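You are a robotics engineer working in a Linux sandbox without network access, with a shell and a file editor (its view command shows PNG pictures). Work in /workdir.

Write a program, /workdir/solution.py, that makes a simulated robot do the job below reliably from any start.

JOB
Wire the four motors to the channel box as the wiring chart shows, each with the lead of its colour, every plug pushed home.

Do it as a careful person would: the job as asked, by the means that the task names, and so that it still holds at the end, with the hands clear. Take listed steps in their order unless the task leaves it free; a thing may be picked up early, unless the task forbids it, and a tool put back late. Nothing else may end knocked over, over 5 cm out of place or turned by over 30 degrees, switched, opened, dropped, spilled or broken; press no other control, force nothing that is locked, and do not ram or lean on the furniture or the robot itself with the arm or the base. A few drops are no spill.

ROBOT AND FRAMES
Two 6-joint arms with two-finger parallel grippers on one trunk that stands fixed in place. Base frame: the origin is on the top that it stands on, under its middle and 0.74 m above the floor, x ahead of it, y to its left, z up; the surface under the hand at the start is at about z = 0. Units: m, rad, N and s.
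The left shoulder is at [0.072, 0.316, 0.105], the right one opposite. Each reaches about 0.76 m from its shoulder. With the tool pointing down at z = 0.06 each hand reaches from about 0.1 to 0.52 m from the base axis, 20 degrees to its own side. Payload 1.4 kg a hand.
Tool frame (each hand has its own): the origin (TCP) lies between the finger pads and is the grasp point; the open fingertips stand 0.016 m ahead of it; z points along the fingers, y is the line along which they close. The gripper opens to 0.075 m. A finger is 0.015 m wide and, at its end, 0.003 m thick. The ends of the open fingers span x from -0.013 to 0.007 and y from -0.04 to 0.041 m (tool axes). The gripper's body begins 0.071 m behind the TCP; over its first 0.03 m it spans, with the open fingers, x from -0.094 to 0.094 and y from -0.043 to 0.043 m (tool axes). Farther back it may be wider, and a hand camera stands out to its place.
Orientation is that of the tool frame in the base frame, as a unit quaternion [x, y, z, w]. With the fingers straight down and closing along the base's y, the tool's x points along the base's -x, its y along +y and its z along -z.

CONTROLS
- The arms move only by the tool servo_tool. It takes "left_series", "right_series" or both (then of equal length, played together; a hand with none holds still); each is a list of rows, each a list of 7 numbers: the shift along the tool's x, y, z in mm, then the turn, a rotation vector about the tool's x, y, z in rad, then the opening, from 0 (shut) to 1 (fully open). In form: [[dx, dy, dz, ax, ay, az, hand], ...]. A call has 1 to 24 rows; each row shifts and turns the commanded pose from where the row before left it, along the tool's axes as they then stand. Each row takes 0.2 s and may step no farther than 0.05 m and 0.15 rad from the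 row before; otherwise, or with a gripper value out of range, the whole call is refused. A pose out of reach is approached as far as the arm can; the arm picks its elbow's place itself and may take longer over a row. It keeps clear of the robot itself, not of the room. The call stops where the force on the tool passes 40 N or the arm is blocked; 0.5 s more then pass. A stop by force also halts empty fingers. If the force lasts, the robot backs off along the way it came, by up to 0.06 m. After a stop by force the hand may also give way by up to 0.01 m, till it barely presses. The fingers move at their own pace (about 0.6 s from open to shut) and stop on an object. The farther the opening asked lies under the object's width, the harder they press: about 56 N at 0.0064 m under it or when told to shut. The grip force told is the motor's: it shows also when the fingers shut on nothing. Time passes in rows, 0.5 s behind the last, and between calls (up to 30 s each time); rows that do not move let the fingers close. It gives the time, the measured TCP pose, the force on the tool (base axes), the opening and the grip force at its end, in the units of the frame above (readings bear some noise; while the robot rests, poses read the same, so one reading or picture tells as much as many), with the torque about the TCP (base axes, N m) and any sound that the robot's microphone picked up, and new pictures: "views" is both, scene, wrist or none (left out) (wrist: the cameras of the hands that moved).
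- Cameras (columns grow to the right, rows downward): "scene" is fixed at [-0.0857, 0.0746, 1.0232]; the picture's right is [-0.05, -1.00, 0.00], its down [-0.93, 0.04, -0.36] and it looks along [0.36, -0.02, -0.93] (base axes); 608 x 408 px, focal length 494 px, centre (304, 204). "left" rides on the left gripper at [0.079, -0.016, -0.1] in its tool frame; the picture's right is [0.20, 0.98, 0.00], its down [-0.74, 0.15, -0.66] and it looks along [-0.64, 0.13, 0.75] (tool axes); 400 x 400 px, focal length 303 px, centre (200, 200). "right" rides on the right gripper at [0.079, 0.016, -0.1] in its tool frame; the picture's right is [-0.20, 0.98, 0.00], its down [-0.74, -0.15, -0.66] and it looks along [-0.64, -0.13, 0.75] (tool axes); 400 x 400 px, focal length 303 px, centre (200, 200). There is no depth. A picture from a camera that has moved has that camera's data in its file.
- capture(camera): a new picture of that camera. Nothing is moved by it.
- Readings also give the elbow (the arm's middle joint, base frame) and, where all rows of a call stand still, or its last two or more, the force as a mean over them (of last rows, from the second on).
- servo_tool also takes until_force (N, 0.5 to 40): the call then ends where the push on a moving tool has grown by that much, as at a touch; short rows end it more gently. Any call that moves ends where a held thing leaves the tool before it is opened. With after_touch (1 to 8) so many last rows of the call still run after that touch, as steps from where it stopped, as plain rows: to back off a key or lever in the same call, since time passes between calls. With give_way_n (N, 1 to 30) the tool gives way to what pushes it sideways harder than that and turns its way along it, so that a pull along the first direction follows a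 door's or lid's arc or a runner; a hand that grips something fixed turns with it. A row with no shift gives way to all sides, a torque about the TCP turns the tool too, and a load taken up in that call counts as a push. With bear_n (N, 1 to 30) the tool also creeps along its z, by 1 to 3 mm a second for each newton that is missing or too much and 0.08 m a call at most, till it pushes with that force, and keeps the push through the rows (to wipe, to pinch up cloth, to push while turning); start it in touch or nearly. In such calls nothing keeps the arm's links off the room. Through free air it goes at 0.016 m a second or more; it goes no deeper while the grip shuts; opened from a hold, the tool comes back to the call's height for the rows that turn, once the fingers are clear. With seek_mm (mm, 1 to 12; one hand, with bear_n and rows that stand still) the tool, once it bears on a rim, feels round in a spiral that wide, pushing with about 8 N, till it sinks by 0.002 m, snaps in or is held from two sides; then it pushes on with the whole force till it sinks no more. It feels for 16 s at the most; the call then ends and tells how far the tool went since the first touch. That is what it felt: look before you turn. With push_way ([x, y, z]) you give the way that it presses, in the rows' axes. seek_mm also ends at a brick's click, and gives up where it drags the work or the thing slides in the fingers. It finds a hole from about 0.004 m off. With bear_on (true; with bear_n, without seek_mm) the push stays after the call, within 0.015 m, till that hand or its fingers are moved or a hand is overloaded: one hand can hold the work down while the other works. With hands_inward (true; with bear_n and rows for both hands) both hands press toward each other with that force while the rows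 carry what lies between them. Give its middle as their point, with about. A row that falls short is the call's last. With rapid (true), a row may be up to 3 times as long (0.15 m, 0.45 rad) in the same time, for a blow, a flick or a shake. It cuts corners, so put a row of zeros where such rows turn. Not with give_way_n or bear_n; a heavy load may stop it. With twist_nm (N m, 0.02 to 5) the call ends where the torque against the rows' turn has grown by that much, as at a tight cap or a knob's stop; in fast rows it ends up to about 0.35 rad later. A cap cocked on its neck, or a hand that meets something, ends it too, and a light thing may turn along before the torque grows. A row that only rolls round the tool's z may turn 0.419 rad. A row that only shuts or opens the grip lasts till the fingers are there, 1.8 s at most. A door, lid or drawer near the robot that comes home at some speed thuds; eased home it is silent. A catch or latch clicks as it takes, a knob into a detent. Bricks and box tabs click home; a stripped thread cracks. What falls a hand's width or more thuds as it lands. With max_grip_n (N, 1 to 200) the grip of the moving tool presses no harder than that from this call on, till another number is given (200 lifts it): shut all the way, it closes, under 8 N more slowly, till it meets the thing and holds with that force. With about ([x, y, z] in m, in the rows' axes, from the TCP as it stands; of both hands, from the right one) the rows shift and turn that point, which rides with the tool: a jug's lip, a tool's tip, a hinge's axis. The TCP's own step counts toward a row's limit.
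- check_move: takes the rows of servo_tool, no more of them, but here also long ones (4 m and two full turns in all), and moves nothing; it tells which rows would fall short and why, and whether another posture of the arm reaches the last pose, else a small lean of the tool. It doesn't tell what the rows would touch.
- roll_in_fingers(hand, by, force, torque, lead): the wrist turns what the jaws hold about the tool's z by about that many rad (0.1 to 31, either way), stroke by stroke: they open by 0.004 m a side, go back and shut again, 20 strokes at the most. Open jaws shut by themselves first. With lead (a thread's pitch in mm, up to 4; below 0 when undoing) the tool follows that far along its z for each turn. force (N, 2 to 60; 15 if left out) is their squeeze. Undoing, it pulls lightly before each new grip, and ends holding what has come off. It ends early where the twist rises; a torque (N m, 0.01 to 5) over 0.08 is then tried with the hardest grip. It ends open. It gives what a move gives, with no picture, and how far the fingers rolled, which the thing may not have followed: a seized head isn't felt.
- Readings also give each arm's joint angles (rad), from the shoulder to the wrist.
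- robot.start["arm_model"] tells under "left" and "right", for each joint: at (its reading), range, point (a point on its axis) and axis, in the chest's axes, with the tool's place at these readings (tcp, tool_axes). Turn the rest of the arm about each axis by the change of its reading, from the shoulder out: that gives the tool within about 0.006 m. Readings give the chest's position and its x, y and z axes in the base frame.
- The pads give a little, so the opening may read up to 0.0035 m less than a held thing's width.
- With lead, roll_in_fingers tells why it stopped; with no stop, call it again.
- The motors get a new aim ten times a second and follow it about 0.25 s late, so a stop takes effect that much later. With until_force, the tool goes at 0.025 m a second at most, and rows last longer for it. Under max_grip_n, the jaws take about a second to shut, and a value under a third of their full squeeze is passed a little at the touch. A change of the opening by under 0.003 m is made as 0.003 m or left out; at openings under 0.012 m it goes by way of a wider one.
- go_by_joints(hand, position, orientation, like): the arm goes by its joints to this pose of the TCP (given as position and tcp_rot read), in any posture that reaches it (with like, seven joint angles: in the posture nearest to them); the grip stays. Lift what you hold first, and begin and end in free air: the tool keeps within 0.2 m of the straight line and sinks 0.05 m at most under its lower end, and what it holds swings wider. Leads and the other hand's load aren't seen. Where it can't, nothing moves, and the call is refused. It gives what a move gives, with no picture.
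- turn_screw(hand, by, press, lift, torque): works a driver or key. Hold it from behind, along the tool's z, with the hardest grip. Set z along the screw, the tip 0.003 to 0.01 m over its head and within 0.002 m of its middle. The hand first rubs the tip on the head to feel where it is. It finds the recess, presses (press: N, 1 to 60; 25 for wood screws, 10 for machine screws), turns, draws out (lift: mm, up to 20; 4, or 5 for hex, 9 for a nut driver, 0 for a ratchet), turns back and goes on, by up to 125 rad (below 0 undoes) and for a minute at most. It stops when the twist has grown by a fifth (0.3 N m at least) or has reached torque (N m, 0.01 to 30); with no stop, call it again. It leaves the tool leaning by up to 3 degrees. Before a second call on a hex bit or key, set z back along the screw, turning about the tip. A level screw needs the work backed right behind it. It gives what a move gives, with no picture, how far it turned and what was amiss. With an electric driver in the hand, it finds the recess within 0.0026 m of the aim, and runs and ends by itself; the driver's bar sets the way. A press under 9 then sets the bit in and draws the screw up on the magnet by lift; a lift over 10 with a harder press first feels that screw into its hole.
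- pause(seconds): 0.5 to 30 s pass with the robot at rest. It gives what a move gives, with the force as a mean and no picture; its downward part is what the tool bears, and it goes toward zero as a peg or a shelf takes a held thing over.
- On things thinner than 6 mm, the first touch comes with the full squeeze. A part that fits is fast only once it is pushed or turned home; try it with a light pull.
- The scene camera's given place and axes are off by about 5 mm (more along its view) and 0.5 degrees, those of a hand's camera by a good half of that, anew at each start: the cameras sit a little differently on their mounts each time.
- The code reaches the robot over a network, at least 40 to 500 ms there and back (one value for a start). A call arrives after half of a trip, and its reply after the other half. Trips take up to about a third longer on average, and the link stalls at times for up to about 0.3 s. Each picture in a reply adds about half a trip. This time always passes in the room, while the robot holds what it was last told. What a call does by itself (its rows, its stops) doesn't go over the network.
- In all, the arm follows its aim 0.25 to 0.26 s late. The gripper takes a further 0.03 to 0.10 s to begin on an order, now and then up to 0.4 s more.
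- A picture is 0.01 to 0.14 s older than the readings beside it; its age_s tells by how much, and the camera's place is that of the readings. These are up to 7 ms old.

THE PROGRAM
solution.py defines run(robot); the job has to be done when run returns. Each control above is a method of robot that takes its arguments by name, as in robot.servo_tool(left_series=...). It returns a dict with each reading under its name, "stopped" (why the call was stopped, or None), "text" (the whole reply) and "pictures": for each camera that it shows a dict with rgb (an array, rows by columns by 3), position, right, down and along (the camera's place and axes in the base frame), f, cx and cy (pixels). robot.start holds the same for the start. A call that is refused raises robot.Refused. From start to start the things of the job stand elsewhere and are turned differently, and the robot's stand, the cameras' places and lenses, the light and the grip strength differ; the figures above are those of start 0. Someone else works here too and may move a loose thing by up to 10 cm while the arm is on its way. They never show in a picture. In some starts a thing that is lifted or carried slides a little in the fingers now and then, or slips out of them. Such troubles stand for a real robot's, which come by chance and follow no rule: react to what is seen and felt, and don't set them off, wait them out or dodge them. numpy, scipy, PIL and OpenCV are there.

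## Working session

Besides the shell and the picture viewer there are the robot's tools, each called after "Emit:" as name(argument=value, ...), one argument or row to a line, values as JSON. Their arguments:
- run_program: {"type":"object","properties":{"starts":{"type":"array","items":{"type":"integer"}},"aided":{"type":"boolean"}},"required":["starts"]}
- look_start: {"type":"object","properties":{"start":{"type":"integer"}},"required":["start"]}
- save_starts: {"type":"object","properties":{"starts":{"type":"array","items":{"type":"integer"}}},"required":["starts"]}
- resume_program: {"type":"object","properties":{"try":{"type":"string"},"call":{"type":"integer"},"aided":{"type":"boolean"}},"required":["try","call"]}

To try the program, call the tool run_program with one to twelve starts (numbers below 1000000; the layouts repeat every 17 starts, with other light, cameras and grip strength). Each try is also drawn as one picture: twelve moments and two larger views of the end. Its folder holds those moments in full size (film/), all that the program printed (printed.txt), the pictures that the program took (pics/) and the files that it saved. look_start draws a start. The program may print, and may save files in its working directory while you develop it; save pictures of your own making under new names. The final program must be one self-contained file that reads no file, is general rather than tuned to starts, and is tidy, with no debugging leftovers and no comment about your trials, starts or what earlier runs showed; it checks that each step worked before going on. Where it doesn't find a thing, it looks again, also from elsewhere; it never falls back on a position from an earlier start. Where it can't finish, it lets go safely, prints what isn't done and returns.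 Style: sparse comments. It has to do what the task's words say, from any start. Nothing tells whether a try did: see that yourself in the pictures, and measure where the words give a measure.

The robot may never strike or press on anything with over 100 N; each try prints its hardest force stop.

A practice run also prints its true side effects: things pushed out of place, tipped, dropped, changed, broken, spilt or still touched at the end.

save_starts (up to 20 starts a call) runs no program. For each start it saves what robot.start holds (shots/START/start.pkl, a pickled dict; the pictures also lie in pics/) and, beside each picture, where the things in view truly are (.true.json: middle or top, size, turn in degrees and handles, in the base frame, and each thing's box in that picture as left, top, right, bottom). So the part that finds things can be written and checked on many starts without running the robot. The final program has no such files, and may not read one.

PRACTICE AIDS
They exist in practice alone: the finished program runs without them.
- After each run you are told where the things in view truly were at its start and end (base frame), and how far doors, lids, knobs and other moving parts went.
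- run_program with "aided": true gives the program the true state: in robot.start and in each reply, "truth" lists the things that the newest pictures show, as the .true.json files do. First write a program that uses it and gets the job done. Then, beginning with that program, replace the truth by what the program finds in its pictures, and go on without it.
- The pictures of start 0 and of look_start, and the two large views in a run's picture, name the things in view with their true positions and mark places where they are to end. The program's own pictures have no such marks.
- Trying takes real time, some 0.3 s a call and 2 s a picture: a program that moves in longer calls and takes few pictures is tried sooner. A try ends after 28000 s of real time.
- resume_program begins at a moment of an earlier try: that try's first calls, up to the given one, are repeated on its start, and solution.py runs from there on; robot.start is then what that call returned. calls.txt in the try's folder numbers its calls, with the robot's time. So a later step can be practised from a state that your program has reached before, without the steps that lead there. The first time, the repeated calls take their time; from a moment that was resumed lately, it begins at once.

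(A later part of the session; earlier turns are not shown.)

```bash
cd /workdir && ls && wc -l src/*.py && cat lg.sh && ls runs | tail -12
```

```text
F.pkl
G.pkl
P.pkl
V.pkl
an1.py
an2.py
an3.py
ba.py
ba2.py
ba3.py
ba4.py
c1.py
ds.py
e10.py
e11.py
e12.py
e13.py
e14.py
e2.py
e3.py
e4.py
e5.py
e6.py
e7.py
e8.py
e9.py
ed.py
exparm.py
expbase.py
fing.py
fmt.py
fv.py
kin.py
lg.sh
mk.sh
mont.py
off.py
pics
reach.py
runs
shots
show.py
solution.py
src
src_v1
start0
t1.py
t10.py
t11.py
t12.py
t2.py
t3.py
t4.py
t5.py
t6.py
t7.py
t8.py
t9.py
v
views.pkl
vis.py
   67 src/a_head.py
  163 src/b_arm.py
  217 src/c_vision.py
  138 src/d_rig.py
   51 src/dev.py
  111 src/e_plug.py
  358 src/f_hand.py
  266 src/g_job.py
 1371 total
for d in runs/$1*; do echo "== $d"; grep -E -A${3:-0} --no-group-separator " (${2:-do|SETBACK|STOP|CRASH|inspect|pressed|HEARD pop|result [^ ]+ [^ ]+ [^ ]+ False})" $d/out.txt | cut -c1-170; done
021_start24
021_start25
022_start17
023_start17
024_start34
024_start35
024_start36
024_start38
024_start39
024_start40
024_start42
024_start43
```

```bash
cd /workdir && cat src/a_head.py src/b_arm.py
```

```text
"""Wires the motors of a test rig to its channel box as the wiring chart shows."""
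import copy
import itertools

import cv2
import numpy as np
from scipy.linalg import block_diag
from scipy.ndimage import map_coordinates
from scipy.spatial.transform import Rotation

HANDS = ("left", "right")
UP = np.array([0.0, 0.0, 1.0])


class Setback(Exception):
    """A step did not work out; the job may go on after a fresh look."""


def rot(v):
    angle = np.linalg.norm(v)
    if angle < 1e-12:
        return np.eye(3)
    x, y, z = np.asarray(v) / angle
    k = np.array([[0, -z, y], [z, 0, -x], [-y, x, 0]])
    return np.eye(3) + np.sin(angle) * k + (1 - np.cos(angle)) * k @ k


def rotvec(R):
    return Rotation.from_matrix(R).as_rotvec()


def wrap(angle):
    return (angle + np.pi) % (2 * np.pi) - np.pi


def frame(p=(0, 0, 0), R=None):
    T = np.eye(4)
    T[:3, 3] = p
    if R is not None:
        T[:3, :3] = R
    return T


def inverse(T):
    return frame(-T[:3, :3].T @ T[:3, 3], T[:3, :3].T)


def apply(T, points):
    return np.asarray(points) @ T[:3, :3].T + T[:3, 3]


def flat(x, y, z, yaw):
    return frame((x, y, z), rot(UP * yaw))


def tool_pose(p, yaw, pitch):
    """Fingers down, leaning by pitch toward the heading yaw; the camera looks that way too."""
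    return frame(p, rot(UP * yaw) @ rot([0, np.pi - pitch, 0]))


def shifted(T, by):
    return frame(T[:3, 3] + by, T[:3, :3])


def heading(T):
    return np.arctan2(-T[0, 1], T[1, 1])


# ---------------------------------------------------------------- arms

class Kinematics:
    JOINTS = [0, 1, 3, 4, 5, 6]

    def __init__(self, start, hand):
        model, chest = start["arm_model"][hand], np.array(start["chest position"])
        self.rest, self.limits, points, axes = (
            np.array(model[key])[self.JOINTS] for key in ("at", "range", "point", "axis"))
        self.points = points + chest
        self.axes = axes / np.linalg.norm(axes, axis=1)[:, None]
        self.tool = frame(model["tcp"] + chest, Rotation.from_matrix(np.transpose(model["tool_axes"])).as_matrix())
        self.base = self.points[0]

    def chain(self, q):
        """The tool's pose and the joints' points and axes."""
        R, t, points, axes = np.eye(3), np.zeros(3), [], []
        for point, axis, turn in zip(self.points, self.axes, q - self.rest):
            points.append(R @ point + t)
            axes.append(R @ axis)
            R = R @ rot(axis * turn)
            t = points[-1] - R @ point
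        return frame(t, R) @ self.tool, np.array(points), np.array(axes)

    def pose(self, q):
        return self.chain(q)[0]

    def jacobian(self, q):
        T, points, axes = self.chain(q)
        return T, np.vstack([np.cross(axes, T[:3, 3] - points).T, axes.T])

    def solve(self, goal, seed=None):
        if seed is None:
            out = goal[:3, 3] - 0.18 * goal[:3, 2] - self.base
            bearing = np.arctan2(out[1], out[0])
            seed = [bearing * self.axes[0, 2], 0.3, 1.6, 1.1, 1.57, 0.0]
            roll = self.chain(np.array(seed))[2][5, 2]
            seed[5] = wrap(heading(goal) - bearing) * np.sign(roll)
        q, weight = np.array(seed), np.repeat([1, 0.2], 3)
        for _ in range(25):
            T, J = self.jacobian(q)
            error = weight * np.r_[goal[:3, 3] - T[:3, 3], rotvec(goal[:3, :3] @ T[:3, :3].T)]
            if np.linalg.norm(error) < 2e-5:
                return q
            J *= weight[:, None]
            step = np.linalg.solve(J.T @ J + 1e-5 * np.eye(6), J.T @ error)
            q = q + step * min(1, 0.5 / np.abs(step).max())
        return None

    def margin(self, q):
        """How far the joints are from their limits and the elbow from being stretched."""
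        if q is None:
            return -1.0
        return min((q - self.limits[:, 0]).min(), (self.limits[:, 1] - q).min(), (q[2] - 0.3) / 3)


class Arm:
    """Steers one arm by its joints, making up for their friction and for the offsets of their readings."""
    STIFFNESS = np.array([80, 80, 80, 13, 10, 10.0])
    FRICTION = np.array([8, 18, 20, 21, 17, 13]) * 1e-3

    def __init__(self, robot, hand):
        self.robot, self.hand = robot, hand
        self.kin = Kinematics(robot.start, hand)
        self.offset = np.zeros(6)
        self.band = np.array([-self.FRICTION, self.FRICTION])
        self.opening, self.sounds = 1.0, []
        self.take(robot.start)
        self.command, self.aim, self.adrift = self.read_pose, self.q, True

    def take(self, reply):
        hand = self.hand
        angles = np.array(reply[hand + "_joint angles"])[Kinematics.JOINTS]
        self.read_pose = frame(reply[hand + "_position"], self.kin.pose(angles)[:3, :3])
        refined = self.kin.solve(self.read_pose, angles)
        self.q = angles if refined is None else refined
        self.gap = reply[hand + "_finger_gap"]
        self.reply = reply
        if reply.get("heard"):
            self.sounds.append(str(reply["heard"]))

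    @property
    def pose(self):
        return self.kin.pose(self.q + self.offset)

    def joints_for(self, goal, seed=None):
        q = self.kin.solve(goal, None if seed is None else seed + self.offset)
        return None if q is None else q - self.offset

    def send(self, aims, rest=2, **options):
        """Plays joint aims as rows; False if the robot stopped or fell short on the way."""
        rows = []
        for aim in aims:
            goal = self.kin.pose(aim)
            shift, turn = goal[:3, 3] - self.command[:3, 3], rotvec(self.command[:3, :3].T @ goal[:3, :3])
            count = int(max(np.linalg.norm(shift) / 0.045, np.linalg.norm(turn) / 0.14)) + 1
            for k in range(count):
                R = self.command[:3, :3] @ rot(turn * k / count)
                rows.append(np.r_[R.T @ shift * 1000 / count, turn / count, self.opening].tolist())
            self.command, self.aim = goal, aim
        rows += [[0.0] * 6 + [self.opening]] * rest
        for k in range(0, len(rows), 24):
            self.take(self.robot.servo_tool(**{self.hand + "_series": rows[k:k + 24]}, **options))
            if self.reply["stopped"] or "out of reach" in self.reply["text"]:
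                self.command, self.aim, self.adrift = self.read_pose, self.q, True
                return False
        return True

    def anchor(self):
        """Rows are relative, so after a stop one absolute move tells the commanded pose again."""
        if self.adrift:
            self.take(self.robot.go_by_joints(
                hand=self.hand, position=self.command[:3, 3].tolist(), like=self.reply[self.hand + "_joint angles"],
                orientation=Rotation.from_matrix(self.command[:3, :3]).as_quat().tolist()))
            self.adrift = False

    def follow(self, path, rest=2, learn=True):
        """Runs through joint readings, with each aim led ahead by the joint's friction."""
        path = np.array([self.q, *path])
        speed = np.diff(path, axis=0)
        way = np.clip(np.vstack([speed, speed[-1:]]) * len(speed) / 0.002, -1, 1)
        aims = path + self.band.mean(0) + way * (self.band[1] - self.band[0]) / 2
        before = self.q
        if not self.send(aims, rest):
            return False
        lag = aims[-1] - self.q
        if learn and rest >= 2:
            for side, sign in enumerate((-1, 1)):
                moved = (sign * way[-1] >= 1) & (sign * (self.q - before) > 0.004) & (abs(lag) < 0.06)
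                self.band[side, moved] += 0.4 * (lag - self.band[side])[moved]
        return True

    def line(self, start, goal, seed, step=0.035):
        """Joint readings along a straight line, or None where it leaves the arm's range."""
        end = self.joints_for(goal)
        if self.kin.margin(end) < 0.03:
            return None
        joints = self.kin.chain(end)[2][:, 2] * (end - seed)
        swing = np.sign(self.kin.axes[0, 2]) * (end - seed)[0] + joints[5]
        swing += wrap(heading(goal) - heading(start) - swing)
        lean = rotvec(start[:3, :3].T @ rot(-UP * swing) @ goal[:3, :3])
        shift = goal[:3, 3] - start[:3, 3]
        count = int(max(np.linalg.norm(shift) / step, (abs(swing) + np.linalg.norm(lean)) / 0.12)) + 1
        path = [seed]
        for t in np.arange(1, count + 1) / count:
            R = rot(UP * swing * t) @ start[:3, :3] @ rot(lean * t)
            path.append(self.joints_for(frame(start[:3, 3] + shift * t, R), path[-1]))
            if self.kin.margin(path[-1]) < 0.03 or np.abs(path[-1] - path[-2]).max() > 0.45:
                return None
        return path[1:]

    def move(self, goal, step=0.035, **options):
        path = self.line(self.pose, goal, self.q, step)
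        if path is None:
            raise Setback("a pose is out of reach")
        if not self.follow(path, **options):
            raise Setback("the arm was stopped")

    def set_opening(self, opening):
        self.opening = opening
        self.send([], rest=2)
```

```bash
cd /workdir && cat src/f_hand.py
```

```text
# ---------------------------------------------------------------- what a hand does

def bearing(plug):
    return np.arctan2(plug[1, 0], plug[0, 0])


def level(plug, table=0.0):
    return flat(plug[0, 3], plug[1, 3], table + Plug.HALF[2], bearing(plug))


class Hand:
    GRASP = tool_pose((-0.0125, 0, 0.0115), 0, np.radians(30))
    HALF_OPEN = 0.4
    FINGERTIPS = np.array([(0.0057, 0.016, 0.0166), (0.0057, -0.016, 0.0166)])
    SHAPE = np.vstack([*finger_parts(0.03), corners((-0.055, -0.058, -0.1), (0.03, 0.058, -0.071)),
                       corners((0.06, -0.035, -0.125), (0.1, 0.035, -0.08)), (0.11, 0, -0.13)])
    FIRM, SLID = (0.0025, 0.0002, 0.0005, 0.01, 0.04, 0.006), (0.005, 0.0002, 0.002, 0.01, 0.15, 0.006)
    STANDOFF = 0.0045
    PUSHES = (4, 7, 10, 13, 15, 17, 18, 19, 20, 21, 22)

    def __init__(self, arm, rig):
        self.arm, self.rig, self.camera = arm, rig, HandCamera(arm, arm.robot.start)
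        self.side = np.sign(arm.kin.base[1])
        self.parked, self.calibrated, self.table = False, False, 0.002
        self.held, self.gripped, self.colour = None, None, None

    def clear(self, pose):
        """Whether the hand stays off the rig, the chart behind it and the robot's own feet."""
        points, (x, y, _) = apply(pose, self.SHAPE), self.arm.kin.base
        if any(np.linalg.norm(points[:, :2] - foot, axis=1).min() < 0.06 for foot in ((x, y), (0, 0), (x, -y))):
            return False
        if not self.rig.known:
            return True
        x, y, z = apply(inverse(self.rig.pose), points).T
        on_rig = (abs(y) < 0.255) & ((x > -0.003) & (z < 0.058) | (x > 0.025) & (z < 0.1))
        return not (on_rig | (x > 0.08 + 0.3 * z)).any()

    def reaches(self, pose, margin=0.08):
        return self.clear(pose) and self.arm.kin.margin(self.arm.joints_for(pose)) > margin

    def grasp_for(self, plug, turn, table=0.0):
        return level(plug, table) @ flat(0, 0, 0, turn) @ self.GRASP

    def turn_for(self, plug, backward=False, margin=0.09):
        """The hand's heading against a lying plug's for a grasp, or None. Closing fingers straighten the plug a little."""
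        out = plug[:2, 3] - self.arm.kin.base[:2]
        way = np.sign(wrap(np.arctan2(out[1], out[0]) - bearing(plug) - np.pi * backward))
        for turn in np.pi * backward + way * np.array([0, 0.15, 0.3]):
            grasp = self.grasp_for(plug, turn)
            if self.reaches(grasp, margin) and self.reaches(shifted(grasp, 0.05 * UP), margin):
                return turn
        return None

    def can_grasp(self, plug, backward=False):
        return self.turn_for(plug, backward) is not None

    def before(self, socket, gap, held=None, aside=(0, 0)):
        """The tool's pose that puts the held plug's tip this far before a socket."""
        plug = self.rig.pose @ frame(self.rig.socket(socket) - Plug.TIP + [-gap, *aside])
        return plug @ (self.GRASP if held is None else inverse(held))

    def can_serve(self, socket):
        return all(self.reaches(shifted(self.before(socket, gap), height * UP), margin)
                   for gap, height, margin in ((-0.009, 0, 0.14), (-0.009, 0.035, 0.09), (0.03, 0.03, 0.09)))

    def route(self, stops, step):
        """Joint readings through the stops, on straight lines or else by the joints; None if something is in the way."""
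        arm, path = self.arm, [self.arm.q]
        for start, end in zip(stops, stops[1:]):
            if np.allclose(start, end):
                continue
            leg, last = arm.line(start, end, path[-1], step), arm.joints_for(end)
            if leg is None and arm.kin.margin(last) < 0.03:
                return None
            if leg is None:
                leg = list(np.linspace(path[-1], last, int(abs(last - path[-1]).max() / (2.5 * step)) + 2)[1:])
            poses = [arm.kin.pose(q + arm.offset) for q in leg[1:-1]]
            if not all(self.clear(pose) and pose[2, 3] > min(start[2, 3], end[2, 3]) - 0.02 for pose in poses):
                return None
            path += leg
        return path[1:]

    def travel(self, goal, height=0.1, step=0.035):
        """Goes up, across and down; if need be the hand turns at a place with more room."""
        arm, base = self.arm, self.arm.kin.base
        ends = [self.raised(pose, height) for pose in (arm.pose, goal)]
        detours = [[]]
        for share in (1, 0.5, 0):
            out = (ends[1] * share + ends[0] * (1 - share))[:3, 3] - base
            place = apply(flat(base[0], base[1], height + 0.01, np.arctan2(out[1], out[0])), (0.24, 0, 0))
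            detours.append([frame(place, end[:3, :3]) for end in ends])
        paths = (self.route([arm.pose, ends[0], *detour, ends[1], goal], step) for detour in detours)
        path = next((path for path in paths if path is not None), None)
        if path is None:
            raise Setback("no free way was found")
        self.parked = False
        if path and not arm.follow(path):
            raise Setback("the arm was stopped on its way")

    def raised(self, pose, height):
        """The pose lifted to a height, or as near to it as the arm can."""
        for rise in np.arange(height - pose[2, 3], 0, -0.015):
            if self.reaches(shifted(pose, rise * UP), 0.04):
                return shifted(pose, rise * UP)
        return pose

    def park(self):
        if self.parked:
            return
        arm, out = self.arm, np.radians(40) * (self.side > 0)
        goal = tool_pose(arm.kin.base * [1, 1, 0] + apply(flat(0, 0, 0.18, out), (0.24, 0, 0)), out, 0.35)
        try:
            self.travel(goal, 0.13)
        except Setback:
            up = arm.q - [0, 0.25, 0, 0, 0, 0]
            if not arm.follow([*np.linspace(arm.q, up, 5)[1:], *np.linspace(up, arm.joints_for(goal), 25)[1:]]):
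                raise
        arm.anchor()
        self.parked = True

    def look_from(self, pose):
        self.arm.opening = 1.0
        self.travel(pose)
        return self.camera.look()

    def touch_down(self, goal):
        """Sinks till the table holds the hand up, and notes the table's height."""
        arm = self.arm
        arm.move(shifted(goal, 0.002 * UP), 0.005, learn=False)
        down, sunk = np.linalg.solve(arm.kin.jacobian(arm.q + arm.offset)[1], np.r_[-0.003 * UP, 0, 0, 0]), []
        for _ in range(9):
            height = arm.pose[2, 3]
            stopped = not arm.send([arm.aim + down])
            sunk.append(height - arm.pose[2, 3])
            note('touch', arm.pose[2, 3] * 1000, sunk[-1] * 1000)
            if stopped or (len(sunk) > 1 and sunk[-1] < 0.0006 and sum(sunk) < 0.003 * len(sunk) - 0.0035):
                self.table = np.clip(apply(arm.pose, self.FINGERTIPS)[:, 2].min(), -0.006, 0.009)
                return
        raise Setback("the table was not felt")

    def aim_at(self, colour, plug, errors, span):
        """Measures a lying plug anew, within the given errors unless it clearly lies otherwise."""
        picture = self.camera.look()
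        fit, loose = (plug_outline(picture, colour, plug, spread).search(span, 20).refine((7, 5, 3, 2, 2))
                      for spread in (errors, Plug.LYING))
        fit = loose if loose.share > fit.share + 0.12 else fit
        note('aim', fit, colour, fit is loose)
        if fit.share < 0.6 or fit.seen < 25:
            raise Setback(f"the {colour} plug is not where it was")
        return fit.pose

    def straddle(self, colour, plug, turn):
        """Sets the open fingers on the table on both sides of a plug; gives the plug's pose."""
        arm, trim = self.arm, np.zeros(3)
        arm.move(self.grasp_for(plug, turn, 0.02), 0.01)
        plug = self.aim_at(colour, level(plug, self.table), (0.004, 0.004, 0.001, 0.08, 0.05, 0.15), 16)
        for attempt in range(4):
            goal = shifted(self.grasp_for(plug, turn, self.table), trim)
            if attempt:
                arm.move(shifted(arm.pose, 0.008 * UP), 0.005)
                arm.move(shifted(goal, 0.008 * UP), 0.005)
            self.touch_down(goal)
            trim = np.clip(goal[:3, 3] - arm.pose[:3, 3], -0.006, 0.006) * [0.7, 0.7, 0]
            plug = self.aim_at(colour, level(plug, self.table), (0.005, 0.003, 0.0005, 0.08, 0.04, 0.1), 12)
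            miss = self.GRASP @ inverse(self.grasp_for(plug, turn)) @ arm.pose @ inverse(self.GRASP)
            note('miss', self.table * 1000, miss[:3, 3] * 1000, np.degrees(bearing(miss)), turn)
            if abs(miss[0, 3]) < 0.0035 and abs(miss[1, 3]) < 0.005 and abs(bearing(miss)) < 0.2:
                return plug
        raise Setback(f"the fingers could not be set around the {colour} plug")

    def pick(self, colour, plug, backward=False):
        arm = self.arm
        arm.opening = self.HALF_OPEN
        self.travel(self.grasp_for(plug, self.turn_for(plug, backward, 0.05), 0.04))
        fit = fit_lying(self.camera.look(), colour, [level(plug)], 30)
        note('plugfit', fit, colour)
        if fit.share < 0.65 or fit.seen < 30:
            raise Setback(f"the {colour} plug is not where it was")
        plug = fit.pose
        turn = self.turn_for(plug, backward, 0.06)
        if turn is None:
            raise Setback(f"the {colour} plug lies out of this hand's reach")
        self.grip(colour, self.straddle(colour, plug, turn))

    def grip(self, colour, plug):
        arm = self.arm
        held = inverse(arm.pose) @ plug
        arm.set_opening(0)
        if arm.gap > 0.0128:
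            # A cord beside the plug was caught too: grip above it.
            arm.set_opening(self.HALF_OPEN)
            arm.move(shifted(arm.pose, 0.0045 * UP), 0.003)
            held = inverse(arm.pose) @ plug
            arm.set_opening(0)
        note('gap', arm.gap * 1000)
        if not self.grips():
            self.let_go()
            raise Setback(f"the fingers did not close on the {colour} plug")
        along, across = held[:3, 0] * [1, 0, 1] / np.hypot(held[0, 0], held[2, 0]), [0, np.sign(held[1, 1]), 0]
        self.colour = colour
        self.held = self.gripped = frame(held[:3, 3] * [1, 0, 1], np.transpose([along, across, np.cross(along, across)]))

    def grips(self):
        return 0.009 < self.arm.gap < 0.0128

    def check_grip(self):
        if not self.grips():
            raise Setback(f"the {self.colour} plug slipped out")

    def carry(self, goal):
        self.travel(goal, 0.07, 0.02)
        self.check_grip()

    def put_down(self, plug):
        goal = level(plug) @ inverse(self.held)
        goal = shifted(goal, UP * (self.table - apply(goal, self.FINGERTIPS)[:, 2].min()))
        self.carry(shifted(goal, 0.015 * UP))
        self.touch_down(goal)
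        self.let_go()

    def let_go(self):
        arm = self.arm
        arm.set_opening(self.HALF_OPEN)
        self.held = None
        inward = (arm.kin.base - arm.pose[:3, 3]) * [0.02, 0.02, 0]
        for k in range(3):
            path = arm.line(arm.pose, shifted(arm.pose, 0.035 * UP + k * inward), arm.q, 0.012)
            if path and arm.follow(path):
                return

    def measure_plug(self, picture):
        """Corrects where the plug sits in the fingers."""
        view = copy.copy(picture)
        for colour in COLOURS:
            if colour not in ("black", self.colour):
                view.free = view.free * (1 - cv2.dilate(colour_mask(picture, colour).astype(np.uint8), disc(2)))
        if self.colour == "black":
            holes = [cone((0, Rig.SOCKET_RADIUS)) + self.rig.socket(name) for name in Rig.SOCKETS]
            view.cover(inverse(picture.pose) @ self.rig.pose, holes, 2)
        expected = picture.pose @ inverse(self.camera.mount) @ self.gripped
        firm = plug_outline(view, self.colour, expected, self.FIRM, 1.5).refine((3, 2, 2))
        slid = plug_outline(view, self.colour, expected, self.SLID, 1.5).search(14, 24).refine((4, 3, 2, 2))
        note('held', firm, self.colour)
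        note('slid', slid, self.colour)
        if slid.share > max(0.8, firm.share + 0.15) and slid.seen > 0.7 * firm.seen:
            self.held = self.gripped = self.camera.mount @ slid.place(slid.x)
        elif firm.share > 0.55 and firm.seen > 20:
            self.held = self.camera.mount @ firm.place(firm.x)

    def sight(self, span=8):
        """Measures the held plug and the rig in one picture; gives what the arm's own pose then lacks."""
        picture = self.camera.look()
        self.check_grip()
        rig_view = copy.copy(picture)
        rig_view.cover(inverse(self.camera.mount) @ self.held, Plug.PARTS, 4)
        if not self.rig.measure(self.arm, rig_view, span, 8, 0.45):
            self.rig.lost = True
            raise Setback("the rig is not where it was")
        picture.pose = rig_view.pose
        self.measure_plug(picture)
        return picture.pose @ inverse(self.arm.pose @ self.camera.mount)

    def run_up(self, goal, trim, beyond=0.0):
        """Backs off and comes up to the goal in one go, so that no joint sticks; gives the joints' miss."""
        arm, end = self.arm, self.arm.joints_for(goal)
        if arm.kin.margin(end) < 0.02:
            raise Setback(f"the {self.colour} plug sits askew in the fingers")
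        forward = np.linalg.solve(arm.kin.jacobian(end + arm.offset)[1], np.r_[self.rig.pose[:3, 0], 0, 0, 0])
        side = np.where(forward > 0, 1, -1)
        run = side * np.maximum(abs(forward) * 0.011, 0.7 * Arm.FRICTION)
        lead = side * (arm.band[1] - arm.band[0]) / 2
        start, last = end + arm.band.mean(0) - run, end + arm.band.mean(0) + lead + trim
        back = np.where(side * (arm.q - end + run) > 0, -lead, lead)
        aims = [start + back, start + back, start + lead + trim, last - forward * 0.004, last]
        if not arm.send(aims + [last + forward * beyond] * (beyond > 0)):
            raise Setback("the arm was stopped")
        return end - arm.q

    def tip_error(self, socket, aside, lack):
        """From the held plug's tip to where it is aimed on the socket's mouth, in the rig's axes."""
        tip = apply(inverse(self.rig.pose) @ lack @ self.arm.pose @ self.held, Plug.TIP)
        return self.rig.socket(socket) + [0, *aside] - tip

    def line_up(self, socket, aside, lack):
        """Practises the last stretch till the plug's tip arrives on the socket's axis, then sets it in."""
        trim = np.zeros(6)
        for attempt in range(7):
            miss = self.run_up(inverse(lack) @ self.before(socket, self.STANDOFF, self.held, aside), trim)
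            trim += np.clip(miss, -0.015, 0.015) * 0.7 / (1 + 0.2 * attempt)
            if attempt == 0:
                lack = self.sight()
            note('line', self.tip_error(socket, aside, lack) * 1000)
            if attempt and np.hypot(*self.tip_error(socket, aside, lack)[1:]) < 0.0005 + 0.0001 * attempt:
                break
        self.run_up(inverse(lack) @ self.before(socket, self.STANDOFF, self.held, aside), trim, self.STANDOFF + 0.003)
        note('set', self.tip_error(socket, aside, lack) * 1000)
        return max(0, self.tip_error(socket, aside, lack)[0] + 0.003)

    def push(self, lead=0.0, insist=False):
        """Pushes straight on with rising force, from an aim that is lead ahead; True once the plug has snapped home."""
        arm, way = self.arm, self.rig.pose[:3, 0]
        J = arm.kin.jacobian(arm.q + arm.offset)[1]
        forward, per_newton = np.linalg.solve(J, np.r_[way, 0, 0, 0]), way @ J[:3] / arm.STIFFNESS
        base, origin, heard = arm.aim - forward * lead, arm.pose[:3, 3], len(arm.sounds)
        force, depths = 2, [0.0]

        def press(forces):
            free = arm.send([base + forward * depths[-1] + per_newton * f for f in forces], rest=1)
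            depths.append((arm.pose[:3, 3] - origin) @ way)
            return free

        for goal in self.PUSHES:
            free, force = press(np.linspace(force, goal, 3)[1:]), goal
            home = any("snap" in sound for sound in arm.sounds[heard:])
            note('push', force, depths[-1] * 1000, ((arm.pose[:3, 3] - origin) @ self.rig.pose[:3, 1:3]) * 1000)
            beside_hole = force >= 13 and depths[-1] - depths[1] < 0.00032 * force
            if home or not free or (beside_hole and not insist):
                break
        if free:
            press(np.linspace(force, 0, 5)[1:])
        self.rig.doubt(0.001, 0.003)
        return home

    def insert(self, socket):
        arm = self.arm
        self.carry(shifted(self.before(socket, 0.022, self.held), 0.025 * UP))
        lack = self.sight(20)
        for attempt, aside in enumerate(0.0015 * np.array([(0, 0), (0, 0), (0, 1), (0, -1), (1, 0), (-1, 0)])):
            if not self.reaches(inverse(lack) @ self.before(socket, -0.008, self.held), 0.04):
                raise Setback(f"the {self.colour} plug sits askew in the fingers")
            near = inverse(lack) @ self.before(socket, 0.01, self.held, aside)
            arm.move(frame([*near[:2, 3], max(near[2, 3], arm.pose[2, 3])], near[:3, :3]), 0.008, rest=0)
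            arm.move(near, 0.008)
            home = self.push(self.line_up(socket, aside, lack), insist=attempt == 1)
            note('result', socket, aside * 1000, home, self)
            if home:
                self.rig.taken.add(socket)
                return self.let_go()
            arm.move(shifted(arm.pose, -0.026 * self.rig.pose[:3, 0]), 0.004)
            lack = self.sight()
        raise Setback(f"the {self.colour} plug did not go into socket {socket}")

    def press_home(self, colour, plug):
        """Grips a plug that hangs loose in its socket and pushes it home."""
        self.arm.opening = self.HALF_OPEN
        self.travel(shifted(plug @ self.GRASP, 0.035 * UP))
        for height in (0.02, 0.0):
            picture = self.camera.look()
            lack = np.eye(4)
            if self.rig.measure(self.arm, picture, 12, 8, 0.45):
                lack = picture.pose @ inverse(self.arm.pose @ self.camera.mount)
            self.arm.move(inverse(lack) @ shifted(plug @ self.GRASP, height * UP), 0.005)
        self.grip(colour, inverse(lack) @ plug)
        home = self.push(insist=True)
        note('pressed', colour, home)
        self.let_go()
```

```bash
cd /workdir && cat src/g_job.py src/dev.py mk.sh
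```

```text
# ---------------------------------------------------------------- the job

class Job:
    ROUNDS = 40

    def __init__(self, robot):
        self.robot = robot
        arms = {hand: Arm(robot, hand) for hand in HANDS}
        self.rig = Rig(arms)
        self.hands = [Hand(arms[hand], self.rig) for hand in HANDS]
        self.wiring, self.tried, self.spots = None, [], [-0.04, 0.26, 0.11, -0.2, 0.4, -0.32]
        self.checked, self.empty_searches = set(), 0

    def use(self, hand):
        for other in self.hands:
            if other is not hand:
                other.park()
        return hand

    def view(self, x, y, z, yaw, pitch, rig=None):
        return (self.rig.pose if rig is None else rig) @ tool_pose((x, y, z), np.radians(yaw), np.radians(pitch))

    def nearest_first(self, y):
        return sorted(self.hands, key=lambda hand: -hand.side * y)

    def pictures_of_table(self):
        for hand in self.hands:
            hand.park()
        yield Picture(self.robot.capture(camera="scene")["pictures"]["scene"])
        for yaw, hand in itertools.product((-20, 15, -50), self.hands):
            pose = tool_pose((0.24, 0.24 * hand.side, 0.18), np.radians(yaw) * hand.side, np.radians(22))
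            yield self.use(hand).look_from(pose)

    def find_rig(self):
        for picture in self.pictures_of_table():
            for x, y, _ in self.rig.guesses(picture)[:1]:
                for hand, (aside, yaw, height) in itertools.product(self.nearest_first(y), ((0.1, -20, 0.13), (0, 0, 0.15))):
                    pose = self.view(-0.13, aside * hand.side, height, yaw * hand.side, 28, frame((x, y, 0)))
                    if hand.reaches(pose) and self.rig.find(hand.arm, self.use(hand).look_from(pose)):
                        return
        raise Setback("the rig was not found")

    def calibrate(self, hand):
        """Looks at the rig from several sides, which tells the offsets of this arm's joints."""
        good = 0
        for x, y, z, yaw in ((-0.13, 0.12, 0.12, -20), (-0.08, 0.2, 0.09, -55), (-0.08, 0.1, 0.09, 35),
                             (-0.1, 0.15, 0.1, 0), (-0.13, 0.25, 0.12, -35), (-0.15, 0.2, 0.14, -10)):
            pose = self.view(x, y * hand.side, z, yaw * hand.side, 30)
            if good < 3 and hand.reaches(pose):
                picture = self.use(hand).look_from(pose)
                good += self.rig.measure(hand.arm, picture, *((20, 20) if good else (45, 60)), 0.7)
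        if good < 2:
            self.rig.lost = True
            raise Setback(f"the {hand.arm.hand} hand does not see the rig")
        hand.calibrated = True

    def read_wiring(self):
        for x, y, pitch in itertools.product((-0.1, -0.15), (0, 0.08, -0.08), (52, 44)):
            pose = self.view(x, y, 0.22, 0, pitch)
            hand = next((hand for hand in self.nearest_first(self.rig.place[1] + 0.05) if hand.reaches(pose)), None)
            self.wiring = hand and read_chart(self.use(hand).look_from(pose))
            if self.wiring:
                return
        raise Setback("the chart could not be read")

    def prepare(self):
        if self.rig.lost:
            self.find_rig()
        for hand in sorted(self.hands, key=lambda hand: hand.parked):
            if not hand.calibrated:
                self.calibrate(hand)
            if not self.wiring:
                self.read_wiring()
                note('wiring', self.wiring, self.rig.place)

    def open_sockets(self, colour):
        return [socket for socket in self.wiring[colour] if socket not in self.rig.taken]

    def on_table(self, points):
        x, y, _ = apply(inverse(self.rig.pose), points).T
        beside = (abs(y) > 0.26) & (x < 0.05)
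        feet = np.min([np.linalg.norm(points[:, :2] - hand.arm.kin.base[:2], axis=1) for hand in self.hands], 0)
        return ((x < -0.012) | beside) & (points[:, 0] > 0.08) & (feet > 0.07)

    def survey(self, spot, round_):
        """A picture of the table in front of the rig, around a place along it."""
        middle = np.array([0.055 - self.rig.place[0] / 2, spot])
        yaws = (80, -80, 60, -60, 30, -30, 0)[::-1 if round_ else 1]
        hands = sorted(self.hands, key=lambda hand: hand.parked)
        for yaw, (back, pitch), hand in itertools.product(yaws, ((0.08, 17), (0.04, 3)), hands):
            x, y = middle - back * np.array([np.cos(np.radians(yaw)), np.sin(np.radians(yaw))])
            pose = self.view(x, y, 0.13, yaw, pitch)
            if hand.reaches(pose):
                picture = self.use(hand).look_from(pose)
                self.rig.measure(hand.arm, picture, 12, 10, 0.7)
                return picture
        return None

    def staging(self, colour, plug, socket, things):
        """A hand, a grasp and a place that bring a plug within reach of a hand that serves the socket."""
        takers = [hand for hand in self.hands if hand.can_serve(socket)]
        givers = [(hand, backward) for backward in (False, True) for hand in self.hands if hand.can_grasp(plug, backward)]
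        givers.sort(key=lambda giver: self.failures(plug, giver))
        anchors = [apply(self.rig.pose, self.rig.socket(name)) for name in self.wiring[colour] if name in self.rig.taken]
        along = apply(inverse(self.rig.pose), plug[:3, 3])[1]
        places = []
        for x, y, yaw in itertools.product(np.arange(-0.19, -0.06, 0.03), np.arange(-5, 6) * 0.03, np.arange(-4, 5) * 0.45):
            place = self.rig.pose @ flat(x, along + y, 0, yaw)
            step, back = place[:3, 3] - plug[:3, 3], wrap(bearing(plug) - bearing(place))
            if (np.linalg.norm(step) > 0.025 and abs(back) < 1.8
                    and all(np.linalg.norm(place[:3, 3] - anchor) < 0.3 for anchor in anchors)):
                cost = np.linalg.norm(step) - 0.4 * step @ place[:3, 0] + 0.04 * abs(yaw) + 5 * crowding(place, *things)
                places.append((cost, place, back))
        places.sort(key=lambda entry: entry[0])
        # The cord turns a released plug most of the way back.
        for spring, (hand, backward) in itertools.product((0.7, 0.35, 0.0), givers):
            for _, place, back in places:
                results = [place @ flat(0, 0, 0, turn) for turn in (spring * back + 0.1, spring * back - 0.1, 0)]
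                if (all(hand.reaches(hand.grasp_for(place, np.pi * backward, height)) for height in (0.04, 0))
                        and any(all(taker.can_grasp(result) for result in results) for taker in takers)):
                    return hand, backward, place
        return None

    def would_bar(self, colour, plug, socket):
        """Whether the lead would then hang before empty sockets, though its plug lies in no other lead's way."""
        empty = [y for name, y in Rig.SOCKETS.items() if name not in self.rig.taken and name not in self.wiring[colour]]
        low, high = sorted(Rig.SOCKETS[name] for name in self.wiring[colour])
        along = apply(inverse(self.rig.pose), plug[:3, 3])[1]
        return (self.open_sockets(colour) == [socket] and any(low < y < high for y in empty)
                and all(abs(along - y) > 0.07 for y in empty))

    def failures(self, plug, grasp=None):
        """How often a plug was gone for in vain where it lies, in all or with one grasp."""
        return sum(np.linalg.norm(plug[:3, 3] - place) < 0.015 and grasp in (None, used) for place, used in self.tried)

    def moves(self, picture):
        """What could be done with the plugs in a picture, the most promising first; without a hand, it is a relay."""
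        found = []
        for colour in COLOURS:
            sockets = sorted(self.open_sockets(colour), key=Rig.SOCKETS.get)
            for plug in find_plugs(picture, colour, self.on_table) if sockets else []:
                things = clutter(picture, [plug])
                for order, socket in enumerate(sockets):
                    cost = (40 * min(crowding(plug, *things), 0.03) + 0.02 * order - 4 * plug[0, 3]
                            + 0.4 * self.would_bar(colour, plug, socket) + self.failures(plug))
                    hands = [hand for hand in self.hands if hand.can_serve(socket) and hand.can_grasp(plug)]
                    note('option', colour, socket, plug[:3, 3] * 1000, np.degrees(bearing(plug)), crowding(plug, *things) * 1000, [h.arm.hand for h in hands], cost)
                    for hand in hands:
                        stretch = abs(hand.arm.kin.base[1] - hand.before(socket, 0)[1, 3])
                        found.append((cost + 0.05 * stretch + 0.5 * self.failures(plug, (hand, False)),
                                      colour, plug, socket, hand, things))
                    found.append((cost + (0.8 if hands else 0.1), colour, plug, socket, None, things))
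        return [entry[1:] for entry in sorted(found, key=lambda entry: entry[0])]

    def advance(self):
        """Finds a loose plug and puts it into its socket, or else nearer to the hand that can."""
        for round_, spot in itertools.product(range(2), list(self.spots)):
            picture = self.survey(spot, round_)
            for colour, plug, socket, hand, things in self.moves(picture) if picture else []:
                move = (hand, False, None) if hand else self.staging(colour, plug, socket, things)
                if not move:
                    continue
                hand, backward, place = move
                self.spots.insert(0, self.spots.pop(self.spots.index(spot)))
                self.tried.append((plug[:3, 3], (hand, backward)))
                note('do', colour, socket, hand.arm.hand, plug[:2, 3] * 1000, np.degrees(bearing(plug)), *([] if place is None else [backward, 'to', place[:2, 3] * 1000, np.degrees(bearing(place))]))
                self.use(hand).pick(colour, plug, backward)
                return hand.insert(socket) if place is None else hand.put_down(place)
        self.empty_searches += 1
        self.rig.lost = True
        raise Setback("no loose plug was found within reach")

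    def colour_for(self, socket):
        return next(colour for colour in COLOURS if socket in self.wiring[colour])

    def protrusion(self, picture, socket):
        """How far the plug of the right colour stands out from its seat; None if the picture shows none there."""
        seat = self.rig.pose @ self.rig.seat(socket)
        home, loose = (plug_outline(picture, self.colour_for(socket), seat @ frame((-out, 0, 0)),
                                    (0.002, 0.0005, 0.0005, 0.15, 0.04, 0.04), 1.5).refine((4, 3, 2, 2)) for out in (0, 0.005))
        fit = loose if loose.share > home.share + 0.08 else home
        note('seat', fit, socket, (inverse(seat) @ fit.pose)[:3, 3] * 1000, home.share, loose.share)
        return -(inverse(seat) @ fit.pose)[0, 3] if fit.share > 0.6 and fit.seen > 40 else None

    def inspect(self):
        """Looks whether each plug that was put in is still home; one that hangs loose is pushed again."""
        outs = {}
        for (x, aside, yaw, pitch), y in itertools.product(
                ((-0.05, 0, 0, 12), (-0.07, 0.05, -30, 20), (-0.07, -0.05, 30, 20), (-0.09, 0.02, 0, 30)), (0.167, 0, -0.167)):
            near = [socket for socket in self.rig.taken - self.home(outs) if abs(Rig.SOCKETS[socket] - y) < 0.07]
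            pose = self.view(x, y + aside, 0.1, yaw, pitch)
            hand = next((hand for hand in self.nearest_first(pose[1, 3]) if hand.reaches(pose)), None)
            if not near or not hand:
                continue
            picture = self.use(hand).look_from(pose)
            rig_view = copy.copy(picture)
            if self.rig.measure(hand.arm, rig_view, 12, 10, 0.5):
                picture.pose = rig_view.pose
                found = {socket: self.protrusion(picture, socket) for socket in near}
                outs.update({socket: out for socket, out in found.items() if out is not None})
        note('inspect', self.rig.taken - set(outs), set(outs) - self.home(outs))
        self.rig.taken, self.checked = set(outs), self.home(outs)
        for socket in self.rig.taken - self.checked:
            plug = self.rig.pose @ self.rig.seat(socket) @ frame((-outs[socket], 0, 0))
            self.use(self.nearest_first(plug[1, 3])[0]).press_home(self.colour_for(socket), plug)

    @staticmethod
    def home(outs):
        return {socket for socket, out in outs.items() if out < 0.002}

    def heard_pop(self):
        sounds = [sound for hand in self.hands for sound in hand.arm.sounds]
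        for hand in self.hands:
            hand.arm.sounds = []
        return any("pop" in sound for sound in sounds)

    def recover(self):
        """Lays down whatever a hand still holds and takes the hands out of the way."""
        for hand in sorted(self.hands, key=lambda hand: hand.held is None):
            try:
                if hand.held is not None and hand.grips():
                    plug = inverse(self.rig.pose) @ hand.arm.pose @ hand.held
                    hand.put_down(self.rig.pose @ flat(min(plug[0, 3], -0.08), plug[1, 3], 0, bearing(plug)))
            except Setback:
                pass
            try:
                if hand.held is not None:
                    hand.let_go()
                if hand.arm.adrift:
                    hand.park()
            except (Setback, self.robot.Refused):
                pass

    def run(self):
        for _ in range(self.ROUNDS):
            if len(self.checked) == len(Rig.SOCKETS) or self.empty_searches == 3:
                break
            try:
                self.prepare()
                if self.heard_pop() or len(self.rig.taken) == len(Rig.SOCKETS):
                    self.inspect()
                else:
                    self.advance()
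            except (Setback, self.robot.Refused) as setback:
                note('SETBACK', setback)
                print(f"Setback: {setback}.")
                self.recover()
        for hand in self.hands:
            try:
                hand.park()
            except (Setback, self.robot.Refused) as setback:
                print(f"The {hand.arm.hand} hand could not be parked: {setback}.")
        empty = [socket for socket in Rig.SOCKETS if socket not in self.rig.taken]
        unsure = [socket for socket in Rig.SOCKETS if socket not in self.checked]
        if empty:
            print("Not done: no plug is in " + ", ".join(empty) + ".")
        elif unsure:
            print("Not done: the plug was not seen home in " + ", ".join(unsure) + ".")
        else:
            print("All eight plugs are home.")


def run(robot):
    Job(robot).run()


import pickle, time, traceback
np.set_printoptions(suppress=True,linewidth=200,precision=1)
OUT=open('out.txt','w'); LOG=open('replies.txt','w'); FITS=[]; STATE={'n':0,'t':0,'truth':[]}
def fmt(x):
    if isinstance(x,np.ndarray): return '['+' '.join('%.1f'%v if abs(x).max()>0.6 else '%.3f'%v for v in x.ravel())+']'
    if isinstance(x,(float,np.floating)): return '%.4g'%x
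    return str(x)
def note(tag,*a):
    a=list(a)
    if a and isinstance(a[0],OutlineFit):
        f=a[0]; T=f.place(f.x); p=f.picture
        FITS.append(dict(tag=tag,call=STATE['n'],id=id(p),data=p.data,free=np.packbits(p.free>0),pose=p.pose.copy(),T=T,uv=p.pixels(apply(T,f.points)),misses=f.misses,share=f.share,info=a[1:],x=f.x,T0=f.place(0*f.x),truth=STATE['truth']))
        a[0]='#%d share %.2f seen %d bloom %.2f x %s %s'%(len(FITS)-1,f.share,f.seen,f.bloom,f.x[:3]*1000,np.degrees(f.x[3:]))
        if tag in('plugfit','aim'): a.append((p.pose@T)[:3,3]*1000)
    if tag=='result':
        h=a.pop()
        if a[2]:
            keep=h.held,h.gripped,h.rig.place,h.rig.spread,[A.offset for A in h.rig.arms.values()]
            try:
                lack=h.sight(); S=inverse(lack@h.arm.pose)@h.rig.pose@h.rig.seat(a[0]); P=inverse(S)@keep[0]; Q=inverse(S)@h.held
                a+=['err',h.colour,h.arm.hand,apply(P,Plug.TIP)*1000-Plug.TIP*1000,np.degrees(rotvec(P[:3,:3])),'seated',Q[:3,3]*1000]; FITS[-1].update(seat=inverse(h.camera.mount)@S,mount=h.camera.mount,gripped=keep[1])
            except Setback: pass
            h.held,h.gripped=keep[:2]
        G=inverse(h.GRASP); D=inverse(G)@h.held; a+=['held',D[:3,3]*1000,np.degrees(rotvec(D[:3,:3]))]
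    print('%d %.0f'%(STATE['n'],STATE['t']),tag,*[fmt(x) for x in a],file=OUT,flush=True)
_pi=Picture.__init__
def _init(self,data,pose=None): _pi(self,data,pose); self.data=data
Picture.__init__=_init
class Spy:
    def __init__(s,r): s.r=r; s.start=r.start; s.Refused=r.Refused
    def __getattr__(s,k):
        def f(**a):
            o=getattr(s.r,k)(**a); STATE['n']+=1; STATE['t']=o.get('clock',STATE['t'])
            if o.get('truth'): STATE['truth']=o['truth']
            LOG.write('--- %d %s %s\n%s\n'%(STATE['n'],k,{x:(len(y) if isinstance(y,list) else y) for x,y in a.items()},o.get('text'))); LOG.flush()
            if o.get('stopped'): note('STOP',o['stopped'])
            if 'out of reach' in o.get('text',''): note('STOP',[l for l in o['text'].split('\n') if 'out of reach' in l])
            if o.get('heard'): note('HEARD',o['heard'])
            return o
        return f
_send=Arm.send
def _s(self,*a,**k):
    r=_send(self,*a,**k); LOG.write('LAG %d %s q %s lag %s\n'%(STATE['n'],self.hand,np.round(self.q,2).tolist(),np.round((self.aim-self.q)*1000).tolist())); return r
Arm.send=_s
_run=run
def run(robot):
    try: _run(Spy(robot))
    except Exception: note('CRASH',traceback.format_exc()); print('crash')
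    finally: pickle.dump(FITS,open('fits.pkl','wb'))
cat src/[a-h]_*.py src/dev.py > solution.py; python -c "import ast;ast.parse(open('solution.py').read())"
```

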